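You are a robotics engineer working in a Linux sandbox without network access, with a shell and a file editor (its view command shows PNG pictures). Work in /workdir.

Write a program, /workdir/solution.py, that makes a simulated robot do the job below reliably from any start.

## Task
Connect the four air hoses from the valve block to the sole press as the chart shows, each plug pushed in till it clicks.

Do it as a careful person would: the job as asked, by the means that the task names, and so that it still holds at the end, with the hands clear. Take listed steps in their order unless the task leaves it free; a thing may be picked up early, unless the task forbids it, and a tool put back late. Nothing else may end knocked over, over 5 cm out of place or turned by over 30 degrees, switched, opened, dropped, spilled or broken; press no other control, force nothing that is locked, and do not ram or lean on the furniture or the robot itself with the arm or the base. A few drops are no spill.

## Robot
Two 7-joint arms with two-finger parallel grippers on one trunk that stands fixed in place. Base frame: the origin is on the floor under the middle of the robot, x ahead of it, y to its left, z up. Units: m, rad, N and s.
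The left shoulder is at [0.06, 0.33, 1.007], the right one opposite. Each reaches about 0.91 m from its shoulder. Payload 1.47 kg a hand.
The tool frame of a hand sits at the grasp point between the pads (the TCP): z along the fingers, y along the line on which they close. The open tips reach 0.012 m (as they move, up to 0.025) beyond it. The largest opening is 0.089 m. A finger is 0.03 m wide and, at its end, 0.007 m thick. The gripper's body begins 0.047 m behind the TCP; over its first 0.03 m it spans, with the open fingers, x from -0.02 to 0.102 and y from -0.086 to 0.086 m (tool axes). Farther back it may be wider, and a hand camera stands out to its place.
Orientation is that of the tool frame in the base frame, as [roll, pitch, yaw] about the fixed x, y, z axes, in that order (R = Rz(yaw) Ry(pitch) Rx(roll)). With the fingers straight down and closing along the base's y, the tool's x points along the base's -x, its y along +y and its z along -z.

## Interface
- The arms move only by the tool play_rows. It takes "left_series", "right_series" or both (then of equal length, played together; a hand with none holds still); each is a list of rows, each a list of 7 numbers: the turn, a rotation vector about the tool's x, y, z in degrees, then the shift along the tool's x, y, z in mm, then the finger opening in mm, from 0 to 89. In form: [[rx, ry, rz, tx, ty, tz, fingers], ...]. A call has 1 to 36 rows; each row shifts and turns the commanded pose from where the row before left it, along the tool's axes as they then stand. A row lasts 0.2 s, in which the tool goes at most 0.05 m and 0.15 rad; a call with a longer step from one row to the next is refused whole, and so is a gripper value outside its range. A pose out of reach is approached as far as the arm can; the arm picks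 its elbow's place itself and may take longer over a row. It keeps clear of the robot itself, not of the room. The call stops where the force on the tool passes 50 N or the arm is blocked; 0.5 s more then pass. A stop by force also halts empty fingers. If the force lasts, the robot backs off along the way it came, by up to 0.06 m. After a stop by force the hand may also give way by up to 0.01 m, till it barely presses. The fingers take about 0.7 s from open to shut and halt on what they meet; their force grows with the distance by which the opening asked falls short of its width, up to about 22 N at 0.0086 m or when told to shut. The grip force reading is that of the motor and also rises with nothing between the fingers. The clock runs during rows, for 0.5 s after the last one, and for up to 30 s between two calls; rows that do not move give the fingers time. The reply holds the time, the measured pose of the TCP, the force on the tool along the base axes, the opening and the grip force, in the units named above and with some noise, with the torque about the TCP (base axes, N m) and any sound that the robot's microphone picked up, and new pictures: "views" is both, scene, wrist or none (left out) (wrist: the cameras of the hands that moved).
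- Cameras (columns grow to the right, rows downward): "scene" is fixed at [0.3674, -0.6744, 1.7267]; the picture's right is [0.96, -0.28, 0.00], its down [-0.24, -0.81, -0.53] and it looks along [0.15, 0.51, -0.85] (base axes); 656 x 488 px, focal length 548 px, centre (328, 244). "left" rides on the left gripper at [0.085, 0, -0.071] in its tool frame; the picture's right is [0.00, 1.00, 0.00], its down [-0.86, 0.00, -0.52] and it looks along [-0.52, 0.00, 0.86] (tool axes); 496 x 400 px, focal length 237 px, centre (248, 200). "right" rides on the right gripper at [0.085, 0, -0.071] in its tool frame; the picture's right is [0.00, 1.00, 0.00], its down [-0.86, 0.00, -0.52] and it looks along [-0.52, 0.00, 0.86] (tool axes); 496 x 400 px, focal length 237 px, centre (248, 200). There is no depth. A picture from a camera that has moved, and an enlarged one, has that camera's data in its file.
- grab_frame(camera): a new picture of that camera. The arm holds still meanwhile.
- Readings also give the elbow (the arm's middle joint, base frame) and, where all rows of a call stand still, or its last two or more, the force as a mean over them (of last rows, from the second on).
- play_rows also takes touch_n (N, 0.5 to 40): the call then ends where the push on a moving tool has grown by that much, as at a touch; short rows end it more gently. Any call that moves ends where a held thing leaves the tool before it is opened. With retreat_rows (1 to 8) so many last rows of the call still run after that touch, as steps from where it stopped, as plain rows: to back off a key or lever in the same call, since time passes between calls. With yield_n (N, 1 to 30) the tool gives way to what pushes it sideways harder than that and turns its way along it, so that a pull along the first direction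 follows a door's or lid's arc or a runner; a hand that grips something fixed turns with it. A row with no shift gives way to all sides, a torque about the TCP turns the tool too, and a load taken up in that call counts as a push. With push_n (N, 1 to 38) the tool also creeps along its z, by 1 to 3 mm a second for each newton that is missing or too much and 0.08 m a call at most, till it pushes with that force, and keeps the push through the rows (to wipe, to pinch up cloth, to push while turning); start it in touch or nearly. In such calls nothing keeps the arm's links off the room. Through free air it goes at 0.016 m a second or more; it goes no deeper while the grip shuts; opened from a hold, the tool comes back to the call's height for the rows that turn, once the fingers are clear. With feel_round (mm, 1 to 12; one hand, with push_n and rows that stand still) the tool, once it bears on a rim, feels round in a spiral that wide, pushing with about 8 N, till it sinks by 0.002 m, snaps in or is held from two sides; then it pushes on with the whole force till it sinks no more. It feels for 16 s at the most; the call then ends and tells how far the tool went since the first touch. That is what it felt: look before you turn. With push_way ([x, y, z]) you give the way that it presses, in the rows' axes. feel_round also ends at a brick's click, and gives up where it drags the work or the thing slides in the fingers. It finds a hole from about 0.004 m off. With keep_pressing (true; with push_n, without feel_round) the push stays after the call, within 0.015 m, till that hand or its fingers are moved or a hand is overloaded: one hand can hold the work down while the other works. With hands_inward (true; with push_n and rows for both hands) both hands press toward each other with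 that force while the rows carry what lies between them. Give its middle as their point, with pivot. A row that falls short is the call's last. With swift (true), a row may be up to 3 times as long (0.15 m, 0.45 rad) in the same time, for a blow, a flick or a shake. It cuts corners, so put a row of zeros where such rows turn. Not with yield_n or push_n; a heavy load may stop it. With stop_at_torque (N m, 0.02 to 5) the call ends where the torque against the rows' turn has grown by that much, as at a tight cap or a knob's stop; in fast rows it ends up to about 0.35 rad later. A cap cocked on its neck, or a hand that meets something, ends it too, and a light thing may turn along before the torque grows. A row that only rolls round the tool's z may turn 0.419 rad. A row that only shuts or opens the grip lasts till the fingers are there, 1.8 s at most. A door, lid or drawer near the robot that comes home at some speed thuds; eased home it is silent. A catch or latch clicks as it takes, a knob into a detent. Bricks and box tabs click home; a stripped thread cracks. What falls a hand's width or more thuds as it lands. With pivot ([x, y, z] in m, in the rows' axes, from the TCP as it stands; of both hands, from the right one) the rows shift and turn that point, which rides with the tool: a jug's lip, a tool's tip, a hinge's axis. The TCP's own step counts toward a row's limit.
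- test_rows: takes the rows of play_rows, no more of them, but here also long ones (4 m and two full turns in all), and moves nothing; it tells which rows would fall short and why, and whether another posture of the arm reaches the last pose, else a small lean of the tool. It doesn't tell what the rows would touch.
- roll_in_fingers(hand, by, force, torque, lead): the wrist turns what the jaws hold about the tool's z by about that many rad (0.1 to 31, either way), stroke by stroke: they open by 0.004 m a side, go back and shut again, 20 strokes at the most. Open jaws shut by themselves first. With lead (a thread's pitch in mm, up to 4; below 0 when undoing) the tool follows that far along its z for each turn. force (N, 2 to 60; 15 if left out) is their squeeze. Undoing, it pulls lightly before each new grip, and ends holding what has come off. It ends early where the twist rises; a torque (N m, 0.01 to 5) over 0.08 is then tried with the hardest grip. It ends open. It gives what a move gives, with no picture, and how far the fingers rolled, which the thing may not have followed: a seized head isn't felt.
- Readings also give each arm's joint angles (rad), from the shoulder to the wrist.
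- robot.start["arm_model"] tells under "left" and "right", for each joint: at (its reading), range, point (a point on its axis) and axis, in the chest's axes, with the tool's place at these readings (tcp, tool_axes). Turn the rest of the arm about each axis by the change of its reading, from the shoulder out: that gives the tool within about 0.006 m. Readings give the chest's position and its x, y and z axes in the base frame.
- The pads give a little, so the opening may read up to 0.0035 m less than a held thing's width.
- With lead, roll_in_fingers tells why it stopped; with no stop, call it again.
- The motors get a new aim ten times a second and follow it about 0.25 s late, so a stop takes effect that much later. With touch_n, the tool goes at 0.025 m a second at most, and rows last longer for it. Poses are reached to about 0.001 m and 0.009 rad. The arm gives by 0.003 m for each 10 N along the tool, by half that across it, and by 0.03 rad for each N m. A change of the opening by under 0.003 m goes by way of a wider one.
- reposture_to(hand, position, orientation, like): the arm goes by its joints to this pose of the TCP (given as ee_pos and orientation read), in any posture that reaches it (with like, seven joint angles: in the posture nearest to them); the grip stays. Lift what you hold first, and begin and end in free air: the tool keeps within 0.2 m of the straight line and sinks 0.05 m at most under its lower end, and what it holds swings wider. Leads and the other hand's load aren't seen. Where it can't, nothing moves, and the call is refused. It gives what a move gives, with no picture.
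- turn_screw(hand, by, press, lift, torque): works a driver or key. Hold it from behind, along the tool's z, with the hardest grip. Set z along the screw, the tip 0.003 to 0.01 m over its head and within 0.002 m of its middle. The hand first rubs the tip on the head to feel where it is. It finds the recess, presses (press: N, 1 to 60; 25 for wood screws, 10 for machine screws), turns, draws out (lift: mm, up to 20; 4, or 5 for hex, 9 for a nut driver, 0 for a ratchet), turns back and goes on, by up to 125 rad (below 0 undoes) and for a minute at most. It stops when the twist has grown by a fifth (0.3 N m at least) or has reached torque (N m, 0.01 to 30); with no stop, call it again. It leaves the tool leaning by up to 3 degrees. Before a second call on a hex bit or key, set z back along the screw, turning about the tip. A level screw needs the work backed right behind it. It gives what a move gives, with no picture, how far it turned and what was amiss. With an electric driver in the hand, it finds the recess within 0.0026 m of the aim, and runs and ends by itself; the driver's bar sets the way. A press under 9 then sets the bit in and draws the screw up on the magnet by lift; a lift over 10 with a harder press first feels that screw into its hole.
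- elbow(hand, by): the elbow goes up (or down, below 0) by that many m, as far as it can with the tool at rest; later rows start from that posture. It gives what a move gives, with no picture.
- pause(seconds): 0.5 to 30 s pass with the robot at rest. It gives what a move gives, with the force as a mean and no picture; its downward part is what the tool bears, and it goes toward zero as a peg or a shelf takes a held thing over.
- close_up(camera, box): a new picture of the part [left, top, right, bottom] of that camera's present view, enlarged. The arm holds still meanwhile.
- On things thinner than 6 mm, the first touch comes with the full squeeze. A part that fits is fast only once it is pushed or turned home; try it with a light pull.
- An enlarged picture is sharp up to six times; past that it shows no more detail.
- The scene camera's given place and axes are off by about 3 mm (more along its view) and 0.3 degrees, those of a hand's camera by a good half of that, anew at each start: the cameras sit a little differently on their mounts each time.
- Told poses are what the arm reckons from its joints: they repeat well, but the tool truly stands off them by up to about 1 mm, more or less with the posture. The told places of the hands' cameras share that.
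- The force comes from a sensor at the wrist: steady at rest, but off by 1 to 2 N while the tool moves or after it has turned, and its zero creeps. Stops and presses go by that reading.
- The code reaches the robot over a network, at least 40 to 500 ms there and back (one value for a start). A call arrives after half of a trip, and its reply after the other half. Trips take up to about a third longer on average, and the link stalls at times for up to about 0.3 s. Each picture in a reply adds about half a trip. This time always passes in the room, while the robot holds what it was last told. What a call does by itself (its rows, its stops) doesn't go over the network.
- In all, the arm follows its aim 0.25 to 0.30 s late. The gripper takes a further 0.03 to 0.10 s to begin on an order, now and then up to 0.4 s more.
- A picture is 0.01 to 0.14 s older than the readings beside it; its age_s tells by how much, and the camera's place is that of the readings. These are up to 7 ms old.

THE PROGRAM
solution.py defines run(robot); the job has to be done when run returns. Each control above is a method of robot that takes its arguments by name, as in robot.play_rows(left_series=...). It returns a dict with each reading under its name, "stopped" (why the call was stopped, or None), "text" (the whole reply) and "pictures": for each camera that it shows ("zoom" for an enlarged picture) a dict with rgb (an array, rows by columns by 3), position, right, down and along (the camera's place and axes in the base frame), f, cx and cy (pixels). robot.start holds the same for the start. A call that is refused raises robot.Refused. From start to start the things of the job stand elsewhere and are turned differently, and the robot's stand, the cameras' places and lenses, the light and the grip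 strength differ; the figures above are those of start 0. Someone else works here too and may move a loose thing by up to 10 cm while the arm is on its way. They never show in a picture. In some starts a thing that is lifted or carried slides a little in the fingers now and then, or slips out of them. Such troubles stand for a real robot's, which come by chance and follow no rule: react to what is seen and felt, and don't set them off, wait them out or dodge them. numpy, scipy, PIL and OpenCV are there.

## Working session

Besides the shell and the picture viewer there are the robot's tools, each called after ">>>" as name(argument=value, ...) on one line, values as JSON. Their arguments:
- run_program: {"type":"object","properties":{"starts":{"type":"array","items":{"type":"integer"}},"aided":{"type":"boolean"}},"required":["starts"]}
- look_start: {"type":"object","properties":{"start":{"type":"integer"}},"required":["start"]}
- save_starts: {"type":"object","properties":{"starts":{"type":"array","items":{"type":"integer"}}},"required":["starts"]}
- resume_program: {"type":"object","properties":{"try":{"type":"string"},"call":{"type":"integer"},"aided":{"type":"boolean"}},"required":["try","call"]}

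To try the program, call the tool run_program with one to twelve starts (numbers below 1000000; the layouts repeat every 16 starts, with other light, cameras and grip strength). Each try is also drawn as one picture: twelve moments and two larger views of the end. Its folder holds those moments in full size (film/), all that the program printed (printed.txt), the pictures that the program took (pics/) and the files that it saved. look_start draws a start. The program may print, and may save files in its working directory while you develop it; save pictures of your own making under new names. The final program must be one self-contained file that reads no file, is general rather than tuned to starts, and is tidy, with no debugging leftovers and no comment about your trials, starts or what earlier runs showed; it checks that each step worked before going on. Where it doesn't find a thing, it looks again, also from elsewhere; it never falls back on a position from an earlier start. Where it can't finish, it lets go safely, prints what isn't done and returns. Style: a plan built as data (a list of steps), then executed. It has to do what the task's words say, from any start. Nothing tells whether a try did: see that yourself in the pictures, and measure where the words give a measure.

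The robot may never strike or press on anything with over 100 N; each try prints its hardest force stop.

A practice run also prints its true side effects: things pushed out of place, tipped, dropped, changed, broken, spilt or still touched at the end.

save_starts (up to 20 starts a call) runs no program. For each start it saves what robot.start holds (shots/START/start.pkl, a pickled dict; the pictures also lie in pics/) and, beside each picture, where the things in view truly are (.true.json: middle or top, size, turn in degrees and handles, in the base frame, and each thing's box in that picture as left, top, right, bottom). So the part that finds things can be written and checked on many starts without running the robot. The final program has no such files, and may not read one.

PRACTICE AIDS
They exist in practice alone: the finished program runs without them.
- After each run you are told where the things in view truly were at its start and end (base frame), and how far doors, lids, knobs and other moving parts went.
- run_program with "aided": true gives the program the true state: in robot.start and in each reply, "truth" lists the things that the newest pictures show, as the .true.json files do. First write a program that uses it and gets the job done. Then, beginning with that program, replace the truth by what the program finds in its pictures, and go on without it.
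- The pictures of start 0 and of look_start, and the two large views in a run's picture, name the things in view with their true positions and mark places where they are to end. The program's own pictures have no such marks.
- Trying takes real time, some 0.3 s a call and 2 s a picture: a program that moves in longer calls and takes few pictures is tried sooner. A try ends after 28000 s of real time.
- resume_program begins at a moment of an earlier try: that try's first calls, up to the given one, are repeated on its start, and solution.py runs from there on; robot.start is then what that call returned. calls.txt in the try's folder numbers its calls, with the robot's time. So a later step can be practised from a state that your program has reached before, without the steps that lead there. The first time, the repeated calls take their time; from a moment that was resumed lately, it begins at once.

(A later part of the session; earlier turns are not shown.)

```bash
cd /workdir/dev; cat p3_arm.py; cat p4_cell.py
```

```text
# ---------------------------------------------------------------- the arms

MOST_ROWS = 36


class Arm:
    """One arm: its kinematics, its moves and its camera."""

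    def __init__(self, robot, name):
        self.robot, self.name, self.reply = robot, name, robot.start
        model = robot.start["arm_model"][name]
        chest = Pose(np.array(robot.start["chest position"]), np.array(robot.start["chest axes"]).T)
        tool_x, _, tool_z = np.array(model["tool_axes"]) @ chest.axes.T
        self.model_joints = np.array(model["at"])
        self.model_tool = Pose(placed(chest, model["tcp"]), axes_from(tool_z, tool_x))
        self.pivots = placed(chest, model["point"])
        self.hinges = unit(np.array(model["axis"]) @ chest.axes.T)
        self.low, self.high = np.array(model["range"]).T
        self.shoulder = self.pivots[0]
        self.aim, self.opening = self.pose, WIDE_OPEN
        self.first_shot = robot.start["pictures"][name]
        self.gains, self.offset = grey_gains(self.first_shot["rgb"]), np.zeros(3)

    def reading(self, what):
        return np.array(self.reply[f"{self.name}_{what}"], float)

    @property
    def pose(self):
        return Pose(self.reading("ee_pos"), Rotation.from_euler("xyz", self.reading("orientation")).as_matrix())

    @property
    def joints(self):
        return self.reading("joint angles")

    @property
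    def force(self):
        return self.reading("mean force" if f"{self.name}_mean force" in self.reply else "ft_force")

    @property
    def holding(self):
        return self.opening == 0 and self.reading("grip_width") > 2 * FLAT - 0.003

    # Kinematics.

    def forward(self, joints):
        """The tool's pose at these joint angles, with each joint's point and axis."""
        axes, shift = np.eye(3), np.zeros(3)
        pivots, hinges = np.empty((7, 3)), np.empty((7, 3))
        for k, change in enumerate(joints - self.model_joints):
            pivots[k], hinges[k] = axes @ self.pivots[k] + shift, axes @ self.hinges[k]
            axes = axes @ turn(change * self.hinges[k])
            shift = pivots[k] - axes @ self.pivots[k]
        return compose(Pose(shift, axes), self.model_tool), pivots, hinges

    def solve(self, goal, joints, rounds=40):
        """The joint angles nearest to the given ones that reach goal, or None."""
        for _ in range(rounds):
            pose, pivots, hinges = self.forward(joints)
            miss = np.r_[goal.place - pose.place, 0.3 * turn_vector(goal.axes @ pose.axes.T)]
            if miss @ miss < 1e-6:
                return joints
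            slopes = np.hstack([np.cross(hinges, pose.place - pivots), 0.3 * hinges])
            step = slopes @ np.linalg.solve(slopes.T @ slopes + (1e-4 + 0.1 * miss @ miss) * np.eye(6), miss)
            joints = np.clip(joints + step / max(1, np.abs(step).max() / 0.4), self.low + 0.05, self.high - 0.05)
        return None

    def strain(self, joints):
        """How awkward a posture is: joints near their ends, the elbow straight or swung out."""
        spare = np.minimum(joints - self.low, self.high - joints)
        return (np.sum(np.maximum(0, 1 - spare / 0.4) ** 2) * 3 + max(0, 1.2 - joints[3]) ** 2 * 4
                + (np.sin(joints[1]) * np.sin(joints[2])) ** 2 + 0.05 * joints[2] ** 2)

    def follow(self, joints, poses):
        """The joint angles at each of the poses, or None where the arm can't go smoothly."""
        track = [joints]
        for pose in poses:
            track.append(self.solve(pose, track[-1], 10))
            if track[-1] is None or np.abs(track[-1] - track[-2]).max() > 0.7:
                return None
        return track[1:]

    def postures(self, goal):
        """The different postures with the elbow up that reach goal, easiest first."""
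        wrist = goal.place - 0.25 * goal.axes[:, 2] - self.shoulder
        found = []
        for forearm, bend in ((0, 1.3), (-1.6, 1.3), (1.6, 1.3), (0, -0.6)):
            seed = np.array([heading(wrist) * self.hinges[0, 2], 0.3, 0, 1.8, forearm, bend, 0])
            tool, _, hinges = self.forward(seed)
            seed[6] = wrap(turn_vector(goal.axes @ tool.axes.T) @ hinges[6])
            for roll in (seed[6], -2.6 * np.sign(seed[6])):
                joints = self.solve(goal, np.r_[seed[:6], roll])
                if joints is not None and all(np.abs(joints - other)[4:].max() > 0.8 for other in found):
                    found.append(joints)
        return sorted(found, key=self.strain)

    # Moves.

    def rows(self, poses):
        steps = [compose(inverse(a), b) for a, b in zip([self.aim] + poses, poses)]
        rows = [np.r_[np.degrees(turn_vector(step.axes)), 1000 * step.place, 1000 * self.opening] for step in steps]
        return {f"{self.name}_series": np.array(rows).tolist()}

    def reaches(self, poses):
        some = poses[::-1][::1 + len(poses) // MOST_ROWS][::-1]
        try:
            return "fall short" not in self.robot.test_rows(**self.rows(some))["text"]
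        except self.robot.Refused:
            return False

    def move(self, *goals, step=0.025, swing=0.1, still=0, touch=None):
        """Go straight through the goals; with touch, tells whether a touch of that force ended it."""
        poses = subdivide(self.aim, goals, step, swing) + [goals[-1]] * still
        options = {"touch_n": touch} if touch else {}
        for first in range(0, len(poses), MOST_ROWS):
            part = poses[first:first + MOST_ROWS]
            self.reply = self.robot.play_rows(**self.rows(part), **options)
            self.aim = part[-1]
            if self.reply["stopped"] or "out of reach" in self.reply["text"]:
                self.aim = self.pose
                if touch and self.reply["stopped"]:
                    return True
                raise Setback(self.reply["stopped"] or f"the {self.name} hand fell short")
        return False

    def settle(self, goal):
        """Go to goal in free air, and make up for what the joints leave short."""
        self.move(goal, step=0.015, still=1)
        for _ in range(2):
            miss = goal.place - self.pose.place
            if length(miss) > 0.0005:
                self.move(Pose(self.aim.place + miss, goal.axes @ self.pose.axes.T @ self.aim.axes), still=1)

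    def grip(self, opening):
        self.opening = opening
        self.move(self.aim, still=2)

    def reposture(self, joints):
        """Go to this posture by the joints; tells whether the robot found a way."""
        goal = self.forward(joints)[0]
        try:
            self.reply = self.robot.reposture_to(
                hand=self.name, position=goal.place.tolist(), like=joints.tolist(),
                orientation=Rotation.from_matrix(goal.axes).as_euler("xyz").tolist())
        except self.robot.Refused:
            return False
        self.aim = self.pose
        if self.reply["stopped"]:
            raise Setback(self.reply["stopped"])
        return True

    # The camera.

    def look(self, target=None, span=None):
        """A new picture; with target, an enlarged one that is about span wide at that point."""
        if target is None:
            return View(self.robot.grab_frame(camera=self.name)["pictures"][self.name], self.gains, self.offset)
        shot = self.first_shot
        size = np.array(shot["rgb"].shape[1::-1])
        local = (placed(inverse(self.pose), target) - CAMERA_PLACE) @ CAMERA_AXES
        scale = shot["f"] / max(local[2], 0.05)
        half = size / 2 * np.clip(span * scale / size[0], 1 / 6, 1)
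        middle = np.clip((shot["cx"], shot["cy"]) + scale * local[:2], half, size - half)
        reply = self.robot.close_up(camera=self.name, box=np.r_[middle - half, middle + half].tolist())
        return View(reply["pictures"]["zoom"], self.gains, self.offset)


# ---------------------------------------------------------------- the work place

LEANS = np.radians((45, 53, 38))        # of the fingers against the plug's axis
GRIP_STATION = 0.003                    # where along the plug the fingers' corner passes its axis
GRIP_DEPTH = 0.006                      # and by how much
GRIP_OPENING = 0.024
FINGER_CORNER = np.array([-FINGER_HALF, 0, FINGER_END])
PIN_LENGTH = TIP - COLLAR
STAGING, LOOKOUT, LIFT, HOVER = 0.26, 0.13, 0.07, 0.05      # heights over a grasp or a seat

# The hand behind the fingers as balls (x, y, z, radius) in tool axes.
HAND_BALLS = np.array(
    [(0, side * y, z, r) for side in (-1, 1) for y, z, r in ((25, -25, 17), (42, -48, 22), (22, -70, 28))]
    + [(0, 0, -100, 44), (0, 0, -138, 48), (0, 0, -178, 42), (0, 0, -220, 48), (0, 0, -265, 55),
       (-47, 0, -100, 27), (92, 0, -82, 21), (68, 0, -100, 12), (48, 0, -116, 12)]) / 1000

Route = namedtuple("Route", "cost arm joints lean side poses")


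def grasp_for(plug, lean, depth=GRIP_DEPTH):
    """The tool pose that takes a lying plug, leaning back over its hose."""
    lying = axes_from(plug.axes[:, 2], UP)
    axes = lying @ turn(-lean * LEFT)
    return Pose(plug.place + lying @ (-depth, 0, GRIP_STATION) - axes @ FINGER_CORNER, axes)


def seat_for(socket, held, side):
    """The tool pose, with the hand toward the heading side, at which a held plug is home."""
    axes = axes_from(-UP, toward(side)) @ axes_from(held.axes[:, 2], -UP).T
    return Pose(socket - axes @ placed(held, COLLAR * UP), axes)


def in_pads(held):
    """A plug's pose in the hand once the pads have squeezed it into their middle."""
    return Pose(held.place * (1, 0, 1), axes_from(held.axes[:, 2] * (1, 0, 1), held.axes[:, 0]))


def grip_depth(held):
    """How far the fingers' corner reaches past a held plug's axis."""
    return (held.place - FINGER_CORNER) @ axes_from(held.axes[:, 2], -UP)[:, 0]


def carry_path(start, end, yaw, arch):
    """The poses from start to end, turning by yaw about the vertical and passing arch over the end."""
    count = 2 + int(max(length(end.place - start.place) / 0.025, np.hypot(yaw, np.pi / 2) / 0.09))
    unturned = Pose(end.place, turn(-yaw * UP) @ end.axes)
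    top = max(start.place[2], end.place[2] + arch)
    poses = []
    for part in np.linspace(0, 1, count):
        pose = between(start, unturned, part)
        height = np.interp(part, (0, 0.25, 0.85, 1), (start.place[2], top, top, end.place[2]))
        poses.append(Pose(np.r_[pose.place[:2], height], turn(part * yaw * UP) @ pose.axes))
    return poses


class Bench:
    """The fixtures, what is plugged into them, and the ways of a hand among them."""

    def __init__(self, valves, press):
        self.level = (valves.place[2] + press.place[2]) / 2
        self.fixtures = [(VALVE_BLOCK, valves), (SOLE_PRESS, press)]
        self.ports = {name: placed(pose, port) for fixture, pose in self.fixtures
                      for name, port in fixture["ports"].items()}
        self.plugged = {}           # port: colour

    def gap(self, points):
        """The distance of points from the fixtures with their sockets and seated plugs."""
        gaps = []
        for fixture, pose in self.fixtures:
            boxes = list(fixture["boxes"])
            for name, (x, y, z) in fixture["ports"].items():
                boxes.append((x - 0.008, x + 0.008, y - 0.008, y + 0.008, z + (COLLAR - BOOT) * (name in self.plugged)))
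            x0, x1, y0, y1, top = np.array(boxes).T
            x, y, z = np.moveaxis(placed(inverse(pose), points)[..., None], -2, 0)
            outside = np.maximum(0, [np.maximum(x0 - x, x - x1), np.maximum(y0 - y, y - y1), z - top])
            gaps.append(np.linalg.norm(outside, axis=0).min(-1))
        return np.minimum(*gaps)

    def hose_gap(self, points):
        """The distance of points from where the connected hoses roughly hang."""
        line = [np.zeros((1, 3))]
        for first, last in itertools.combinations(self.plugged, 2):
            if self.plugged[first] == self.plugged[last]:
                line += [np.linspace(self.ports[first], self.ports[last], 25) + rise * UP for rise in (0.04, 0.07)]
        return length(points[..., None, :] - np.concatenate(line)).min(-1)

    def hand_gaps(self, poses):
        """At each pose, how far the hand's body is from anything solid, and from the hoses."""
        balls = np.array([placed(pose, HAND_BALLS[:, :3]) for pose in poses])
        solid = np.minimum(self.gap(balls), balls[..., 2] - self.level)
        return (solid - HAND_BALLS[:, 3]).min(1), (self.hose_gap(balls) - HAND_BALLS[:, 3]).min(1)

    def finger_gap(self, poses, opening):
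        skin = [(x, side * (opening / 2 + thick), z) for x in np.linspace(-FINGER_HALF, FINGER_HALF, 5)
                for z in (FINGER_END, 0.017, 0.01, -0.005, -0.02) for side in (-1, 1)
                for thick in (0, FINGER_THICK if z > 0.01 else 0.013)]
        return self.gap(np.array([placed(pose, skin) for pose in poses])).min()

    def arm_gap(self, arm, track):
        """How near the hand and the forearm come to anything solid in these postures."""
        poses, pivots, _ = zip(*(arm.forward(joints) for joints in track))
        forearm = np.array([np.linspace(points[3], points[5], 7) for points in pivots])
        return min(self.hand_gaps(poses)[0].min(), np.minimum(self.gap(forearm), forearm[..., 2] - self.level).min() - 0.065)

    def can_grasp(self, grasp):
        way = [shifted(grasp, rise * UP) for rise in (0.004, 0.015, 0.04, 0.08)]
        return self.finger_gap(way, GRIP_OPENING) > 0.001 and self.hand_gaps(way)[0].min() > 0.003

    def carries(self, grasp, held, port, tail):
        """The free ways (cost, side, poses) from a grasp to over a port, best first.

        tail is where the hose leads; the hand stays on the other side of the plug.
        """
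        socket, start = self.ports[port], shifted(grasp, LIFT * UP)
        pointing = heading(grasp.axes @ held.axes[:, 2])
        found = []
        for side in np.radians(np.arange(90, 271, 10)):
            seat = seat_for(socket, held, side)
            solid, soft = self.hand_gaps([seat, shifted(seat, 0.04 * UP), shifted(seat, -0.06 * seat.axes[:, 2])])
            if solid.min() < 0.004:
                continue
            apart = abs(wrap(heading(tail - socket) - side))
            cost = (0.3 * abs(wrap(side - np.pi)) + 3 * max(0, 1.9 - apart) ** 2
                    + 100 * max(0, 0.015 - solid.min()) + 40 * max(0, 0.02 - soft.min()))
            for yaw in wrap(side - pointing) + 2 * np.pi * np.array([-1, 0, 1]):
                ways = []
                for arch in (0.01, 0.05, 0.09) if abs(yaw) < 4 else ():
                    poses = carry_path(start, shifted(seat, HOVER * UP), yaw, arch)
                    pins = np.array([placed(compose(pose, held), TIP * UP) for pose in poses])
                    solid_way, soft_way = self.hand_gaps(poses)
                    bearing = np.unwrap([heading(tail - pin) for pin in pins]) - np.linspace(pointing, pointing + yaw, len(pins))
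                    if solid_way.min() > 0.012 and self.gap(pins).min() > 0.025:
                        brush = min(soft_way.min(), self.hose_gap(pins[:-3]).min() - 0.02)
                        ways.append((cost + 0.2 * abs(yaw) + 5 * arch + 40 * max(0, 0.015 - brush)
                                     + 4 * max(0, 0.8 - np.abs(wrap(bearing[len(pins) // 3:])).min()), side, poses))
                found += sorted(ways, key=lambda way: way[0])[:1]
        return sorted(found, key=lambda way: way[0])

    def routes(self, arm, joints, lean, carries):
        """The carries that this arm can make from this posture, best first."""
        approach = arm.follow(joints, subdivide(arm.forward(joints)[0], [shifted(carries[0][2][0], -LIFT * UP)], 0.04))
        found = []
        for cost, side, poses in carries if approach else ():
            if found and cost > min(route.cost for route in found) + 0.5:
                break
            track = arm.follow(approach[-1], poses + [shifted(poses[-1], -(HOVER + 0.01) * UP)])
            if track and self.arm_gap(arm, track[-2::-4]) > 0.01:
                strain = max(map(arm.strain, approach + track)) + arm.strain(track[-1])
                jerk = np.abs(np.diff(approach + track[1:-1], axis=0)).max()
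                found.append(Route(cost + strain + 3 * jerk, arm, joints, lean, side, poses))
        return sorted(found, key=lambda route: route.cost)

    def best_routes(self, arms, plug, port, tail):
        """The best route for each hand, lean and posture that can take this plug to the port."""
        found = []
        for rank, lean in enumerate(LEANS):
            grasp = grasp_for(plug, lean)
            carries = self.can_grasp(grasp) and self.carries(grasp, compose(inverse(grasp), plug), port, tail)
            for arm in arms if carries else ():
                for joints in arm.postures(shifted(grasp, STAGING * UP)):
                    found += [route._replace(cost=route.cost + rank) for route in self.routes(arm, joints, lean, carries)[:1]]
            if found and min(route.cost for route in found) < 5:
                break
        return sorted(found, key=lambda route: route.cost)
```

```bash
cd /workdir/dev; cat p5_job.py; cat hook.py
```

```text
# ---------------------------------------------------------------- the job

Step = namedtuple("Step", "colour port mate")      # mate: the port for the hose's other end

TRIES = 2
HARDEST_PUSH, TEST_PULL = 19.0, 3.0


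class Job:
    """What the robot knows of the job, and the actions that its steps are made of."""

    def __init__(self, robot):
        self.robot = robot
        self.arms = [Arm(robot, name) for name in HANDS]
        self.bench = None
        self.last_seen = {colour: [] for colour in COLOURS}

    # Getting about.

    def nearest_arms(self, point):
        return sorted(self.arms, key=lambda arm: length(arm.shoulder - point))

    def travel(self, arm, postures):
        """Take the first of the postures that the arm can get to without sweeping over the bench."""
        for joints in postures:
            if self.bench is None or self.bench.arm_gap(arm, np.linspace(arm.joints, joints, 15)[1:]) > 0.03:
                if arm.reposture(joints):
                    return True
        return False

    def park(self, arm):
        """Put the hand aside, where its camera overlooks the bench."""
        out = np.sign(arm.shoulder[1])
        rest = looking(np.array([0.38, out * 0.47, 1.24]), np.array([0.43, out * 0.28, BENCH_GUESS]))
        if length(arm.pose.place - rest.place) > 0.02 and not self.travel(arm, arm.postures(rest)):
            arm.move(Pose((arm.aim.place + rest.place) / 2, arm.aim.axes))
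            if not self.travel(arm, arm.postures(rest)):
                raise Setback(f"the {arm.name} hand finds no way aside")

    def withdraw(self, arm):
        """Open the fingers, back out along them and park."""
        if arm.opening < GRIP_OPENING:
            arm.grip(GRIP_OPENING)
        if arm.pose.place[2] < self.bench.level + STAGING:
            back = shifted(arm.aim, -0.06 * arm.aim.axes[:, 2])
            inward = toward(heading(arm.shoulder - back.place)) * max(0, length(back.place - arm.shoulder) - 0.55)
            arm.move(back, shifted(back, inward / 2 + max(0, self.bench.level + STAGING + 0.02 - back.place[2]) * UP), step=0.035)
        self.park(arm)

    def look_from(self, eye, target, span):
        arm, other = self.nearest_arms(eye)
        self.park(other)
        if not self.travel(arm, arm.postures(looking(eye, target))):
            return None
        return arm.look(target, span)

    # Looking the job over.

    def survey(self):
        """Measure the fixtures and return the chart's rows."""
        views = []
        for arm in self.arms:
            self.park(arm)
            pair = [View(arm.first_shot, arm.gains), arm.look()]
            offset = mount_offset(pair)
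            arm.offset = np.zeros(3) if offset is None else offset
            views += pair[::-1]
        scene = self.robot.start["pictures"]["scene"]
        views.append(View(scene, grey_gains(scene["rgb"])))
        valves, press = self.find_fixture(VALVE_BLOCK, views), self.find_fixture(SOLE_PRESS, views)
        self.bench = Bench(valves, press)
        middle = (valves.place + press.place) / 2
        for aside, span in ((0.03, 0.65), (0.15, 0.9), (-0.15, 0.9), (0.35, 1.0), (-0.35, 1.0)):
            view = self.look_from(middle + (-0.13, aside, 0.42), middle + (0.3, aside, 0.13), span)
            rows = view and read_chart(view)
            if rows:
                return rows
        raise Setback("the chart can't be read")

    def find_fixture(self, fixture, views):
        more = (self.look_from(np.array([0.5, y, 1.2]), np.array([0.65, y, BENCH_GUESS]), 0.8) for y in (0.1, -0.2, 0.35, -0.45))
        for view in itertools.chain(views, filter(None, more)):
            rough = spot_fixture(view, fixture, BENCH_GUESS)
            close = rough and self.look_from(rough.place + (-0.09, 0, 0.41), rough.place + 0.06 * UP, 0.47)
            exact = close and measure_fixture(close, fixture, spot_fixture(close, fixture, BENCH_GUESS) or rough)
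            if exact:
                return exact
        raise Setback(f"the {fixture['name']} isn't to be seen")

    def loose_plugs(self, view, colour, level):
        """The plugs of this colour in a view, without the sockets and what is seated in them."""
        posts = np.array([port + rise * UP for name, port in self.bench.ports.items() for rise in (-0.01, 0, 0.02)
                          if (self.bench.plugged.get(name) == colour if rise > 0 else colour == "yellow")])
        middle = posts.mean(0) if len(posts) else self.bench.ports["HEEL"]
        return [plug for plug in spot_plugs(view, colour, level)
                if length(plug.place - self.bench.ports["HEEL"]) < 0.75
                and np.all(length(np.cross(posts.reshape(-1, 3) - view.eye, unit(plug.place - view.eye))) > 0.011)]

    def bench_views(self, near):
        """Pictures of the bench: from the parked hands, then from over each part of it."""
        heel = self.bench.ports["HEEL"]
        front, back = ([np.array([heel[0] + x, y, self.bench.level]) for y in (0.36, 0.01, -0.36)] for x in (-0.19, 0.05))
        for spot in near + front + back:
            yield self.nearest_arms(spot)[0].look(spot, 0.5)
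        for spot in front + back:
            yield self.look_from(spot + (-0.06, 0, 0.44), spot, 0.5)

    def find_plugs(self, colour):
        """The loose plugs of one hose."""
        wanted = 2 - list(self.bench.plugged.values()).count(colour)
        for arm in self.arms:
            self.park(arm)
        found = []
        for view in filter(None, self.bench_views([plug.place for plug in self.last_seen[colour]])):
            for plug in self.loose_plugs(view, colour, self.bench.level + FLAT):
                if view.shows(plug.place, 25) and all(length(plug.place - other.place) > 0.03 for other in found):
                    found.append(plug)
            if len(found) >= wanted:
                break
        for arm in self.arms:
            self.park(arm)
        self.last_seen[colour] = found[:wanted]
        return found[:wanted]

    def plan(self, rows):
        """Two steps for each hose, from the press outward, so that no hand reaches over a hose to
        a valve. That end goes first which drags the other end less."""
        ports, steps = self.bench.ports, []
        for valve, colour, cylinder in sorted(rows, key=lambda row: length(ports[row[0]] - ports["HEEL"])):
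            pair = [Step(colour, valve, cylinder), Step(colour, cylinder, valve)]
            ends = self.ends_for(pair[0], self.find_plugs(colour))
            if len(ends) == 2 and length(ends[1].place - ports[valve]) > length(ends[0].place - ports[cylinder]) + 0.02:
                pair.reverse()
            steps += pair
        return steps

    def ends_for(self, step, plugs):
        """The plugs with the one first that lies more toward this step's port."""
        return sorted(plugs, key=lambda plug: plug.place @ (self.bench.ports[step.mate] - self.bench.ports[step.port]))

    # Taking a plug.

    def measure_plug(self, arm, colour, guess, span):
        view = arm.look(guess.place, span)
        plugs = self.loose_plugs(view, colour, guess.place[2])
        plug = plugs and fit_plug(view, colour, min(plugs, key=lambda plug: length(plug.place - guess.place)))
        if not plug:
            raise Setback(f"the {colour} plug isn't where it was seen")
        return plug

    def take(self, arm, colour, plug, lean):
        """Grip a plug; returns its pose in the hand and how far past its axis the fingers reach."""
        for _ in range(3):
            arm.move(shifted(grasp_for(plug, lean), LIFT * UP), shifted(grasp_for(plug, lean), 0.03 * UP), still=1)
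            before, plug = plug, self.measure_plug(arm, colour, plug, 0.11)
            if length(plug.place - before.place) < 0.012:
                break
        grasp = grasp_for(plug, lean)
        if not self.bench.can_grasp(grasp):
            raise Setback(f"there is no room for the fingers at the {colour} plug")
        arm.settle(shifted(grasp, 0.017 * UP))
        if arm.move(shifted(arm.aim, -0.021 * UP), step=0.0015, touch=3):
            arm.move(shifted(arm.aim, 0.001 * UP))
        arm.grip(0)
        if not arm.holding:
            raise Setback(f"the fingers missed the {colour} plug")
        held = self.measure_held(arm, colour, compose(inverse(arm.pose), plug), arm.look(plug.place, 0.09))
        return held, grip_depth(held)

    def measure_held(self, arm, colour, held, view):
        plug = fit_plug(view, colour, compose(arm.pose, in_pads(held)), held=True)
        return compose(inverse(arm.pose), plug) if plug else in_pads(held)

    def carry(self, arm, colour, poses):
        arm.move(*poses, step=0.03, swing=0.12, still=1)
        if not arm.holding:
            raise Setback(f"the {colour} plug slipped out of the fingers")

    # Plugging it in.

    def line_up(self, arm, step, held, side):
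        """Bring the pin just over the socket; returns the socket's place and the plug's pose in the hand."""
        known = Pose(self.bench.ports[step.port], np.eye(3))
        socket, views = known, []
        for gap, span in ((HOVER - PIN_LENGTH, 0.15), (0.007, 0.105)):
            self.carry(arm, step.colour, [shifted(seat_for(socket.place, held, side), (gap + PIN_LENGTH) * UP)])
            views.append(arm.look(socket.place + (gap / 2 + 0.012) * UP, span))
            held = self.measure_held(arm, step.colour, held, views[-1])
            seen, support = fit_shape(views, "brass", socket_outline, known, (0.002,) * 3 + (1e-4,) * 3, (0.004, 0.002, 0.001))
            socket = seen if support > 0.35 else socket
        return socket.place, held

    def push(self, arm, seat):
        """Push the plug down, giving way to side forces. Returns whether it clicked, and how far
        the hand stayed short of the seat."""
        arm.settle(shifted(seat, (PIN_LENGTH + 0.002) * UP))
        arm.move(arm.aim, still=2)
        free, inward = arm.force, toward(heading(arm.shoulder - seat.place))
        by, clicked = -0.005 * UP, False
        for _ in range(22):
            arm.move(shifted(arm.aim, by), step=0.0025, still=2)
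            load, short = arm.force - free, arm.pose.place[2] - seat.place[2]
            clicked = "snap" in str(arm.reply.get("heard"))
            if clicked or not arm.holding or short < -0.004 or load[2] > (6 if short > 0.0075 else HARDEST_PUSH):
                break
            by = np.r_[np.clip(0.00035 * load[:2], -0.001, 0.001), -0.0015] + 0.0004 * inward * (load[2] > 1.5)
        self.ease(arm, free, 0)
        return clicked, short

    def ease(self, arm, free, pull):
        """Take the load off the hand, down to an upward pull."""
        inward = toward(heading(arm.shoulder - arm.pose.place))
        for _ in range(4):
            load = arm.force - free + pull * UP
            if length(load) < 1.5:
                break
            arm.move(shifted(arm.aim, load * (0.0003, 0.0003, 0.0006) - 0.00016 * load[2] * inward), step=0.004, still=2)

    def connect(self, step):
        """Take one end of a hose to its port and push it home."""
        ends = self.ends_for(step, self.find_plugs(step.colour))
        if not ends:
            raise Setback(f"no loose {step.colour} plug is to be seen")
        plug, self.last_seen[step.colour] = ends[0], ends[1:]
        tail = ends[1].place if len(ends) > 1 else self.bench.ports[step.mate]
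        routes = self.bench.best_routes(self.arms, plug, step.port, tail)
        route = next((route for route in routes if self.travel(route.arm, [route.joints])), None)
        if route is None:
            raise Setback(f"no hand can take the {step.colour} plug as it lies")
        arm = route.arm
        try:
            arm.opening = GRIP_OPENING
            arm.move(shifted(grasp_for(plug, route.lean), LOOKOUT * UP - 0.04 * plug.axes[:, 2]), still=1)
            plug = self.measure_plug(arm, step.colour, plug, 0.22)
            held, depth = self.take(arm, step.colour, plug, route.lean)
            carries = self.bench.carries(arm.aim, held, step.port, tail)
            routes = self.bench.routes(arm, arm.joints, route.lean, carries) if carries else []
            route = next((route for route in routes if arm.reaches(route.poses)), None)
            if route is None:
                raise Setback(f"the {arm.name} hand can't bring the {step.colour} plug to {step.port}")
            self.carry(arm, step.colour, route.poses)
            socket, held = self.line_up(arm, step, held, route.side)
            clicked, short = self.push(arm, seat_for(socket, held, route.side))
            if not clicked:
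                raise Setback(f"the {step.colour} plug didn't click into {step.port}")
            self.bench.plugged[step.port] = step.colour
        finally:
            self.withdraw(arm)


def run(robot):
    job = Job(robot)
    try:
        steps = job.plan(job.survey())
    except (Setback, robot.Refused) as trouble:
        print(f"No hose is connected: {trouble}.")
        return
    for step in steps:
        for _ in range(TRIES):
            try:
                job.connect(step)
            except (Setback, robot.Refused) as trouble:
                print(f"{step.colour} to {step.port}: {trouble}")
            if step.port in job.bench.plugged:
                break
    missing = [f"{step.colour} to {step.port}" for step in steps if step.port not in job.bench.plugged]
    print("Not done: " + ", ".join(missing) if missing else "All four hoses are connected.")


# ======== DEV HOOK
import time, functools, pickle, traceback
np.set_printoptions(precision=4, suppress=True, linewidth=200)
def _f(x):
    if isinstance(x, Pose): return 'P(%s z=%s)' % (x.place, x.axes[:, 2].round(3))
    if isinstance(x, Route): return 'R(%s c%.1f l%d s%d)' % (x.arm.name, x.cost, round(np.degrees(x.lean)), round(np.degrees(x.side)))
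    if isinstance(x, Arm): return x.name
    if isinstance(x, View): return 'view'
    if isinstance(x, (list, tuple)): return '[' + ', '.join(_f(y) for y in x[:4]) + ']'
    if isinstance(x, (float, np.floating)): return '%.4f' % x
    return str(x)
class _Link:
    n = 0; clock = 0; detail = False
    def __init__(s, r): s.r = r; s.start = r.start; s.Refused = r.Refused
    def __getattr__(s, k):
        def call(**a):
            _Link.n += 1
            try: r = getattr(s.r, k)(**a)
            except s.Refused as e: print('   #%d REFUSED' % _Link.n, k, e); raise
            _Link.clock = r.get('clock', _Link.clock)
            if r.get('stopped') or r.get('heard') or 'short' in r['text']:
                print('   #%d' % _Link.n, k, r.get('stopped'), 'HEARD %s' % r['heard'] if r.get('heard') else '', [l for l in r['text'].split('\n') if 'short' in l])
            return r
        return call
def _trace(owner, name, args=()):
    f = getattr(owner, name) if owner else globals()[name]
    @functools.wraps(f)
    def g(*a, **k):
        r = f(*a, **k)
        print('  #%d t=%.0f' % (_Link.n, _Link.clock), name, *[_f(a[i]) for i in args], '->', _f(r)); return r
    setattr(owner, name, g) if owner else globals().__setitem__(name, g)
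for _n, _a in dict(survey=(), find_fixture=(), find_plugs=(1,), measure_plug=(2,), take=(), measure_held=(), line_up=(), push=(), lay_aside=(), seat_gap=(), regrip=(), inspect=()).items():
    if hasattr(Job, _n): _trace(Job, _n, _a)
_trace(Bench, 'best_routes'); _trace(None, 'mount_offset')
_LOG = []
_fs = fit_shape
def fit_shape(views, colour, *a):
    r = _fs(views, colour, *a); _S.append(round(float(r[1]), 2))
    if colour == 'brass': print('     socket', r[0].place, _S.pop()); _LOG.append(('socket', _Link.n, a[1], r[0], views[-1].eye, views[-1].axes))
    return r
_S = []
_fp = fit_plug
def fit_plug(view, colour, guess, *a, **k):
    _S.clear(); r = _fp(view, colour, guess, *a, **k); print('     supports', _S); _LOG.append(('plug', _Link.n, guess, r, view.eye, view.axes, colour, a, k)); return r
_mv = Arm.move
def _move(s, *g, **k):
    r = _mv(s, *g, **k)
    if _Link.detail:
        print('      aim-pose', ((s.aim.place - s.pose.place) * 1000).round(1), 'pos', s.pose.place, 'F', s.force, 'w', s.reading('grip_width'), s.reading('grip_force'))
        _LOG.append(('move', _Link.n, s.name, tuple(s.aim), tuple(s.pose), s.joints, s.force, s.reading('torque')))
    return r
Arm.move = _move
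_gr = Arm.grip
def _grip(s, o):
    _gr(s, o); print('   #%d grip' % _Link.n, s.name, o, s.pose.place, 'w', s.reading('grip_width'), s.reading('grip_force'), 'q', s.joints.round(2))
Arm.grip = _grip
_pu = Job.push
def _push(s, *a):
    _Link.detail = True; _LOG.append(('push', _Link.n))
    try: return _pu(s, *a)
    finally: _Link.detail = False
Job.push = _push
_co = Job.connect
def _connect(s, step):
    print('#%d t=%.0f STEP' % (_Link.n, _Link.clock), tuple(step))
    _LOG.append(('state', _Link.n, [tuple(p) for _, p in s.bench.fixtures], dict(s.bench.plugged), [(a.gains, a.offset) for a in s.arms], tuple(step)))
    return _co(s, step)
Job.connect = _connect
_run = run
def run(robot):
    t = time.time()
    try: _run(_Link(robot))
    finally:
        print('calls', _Link.n, 'clock', _Link.clock, 'real %.0f' % (time.time() - t))
        pickle.dump([[tuple(y) if isinstance(y, Pose) else y for y in x] for x in _LOG], open('log.pkl', 'wb'))
```

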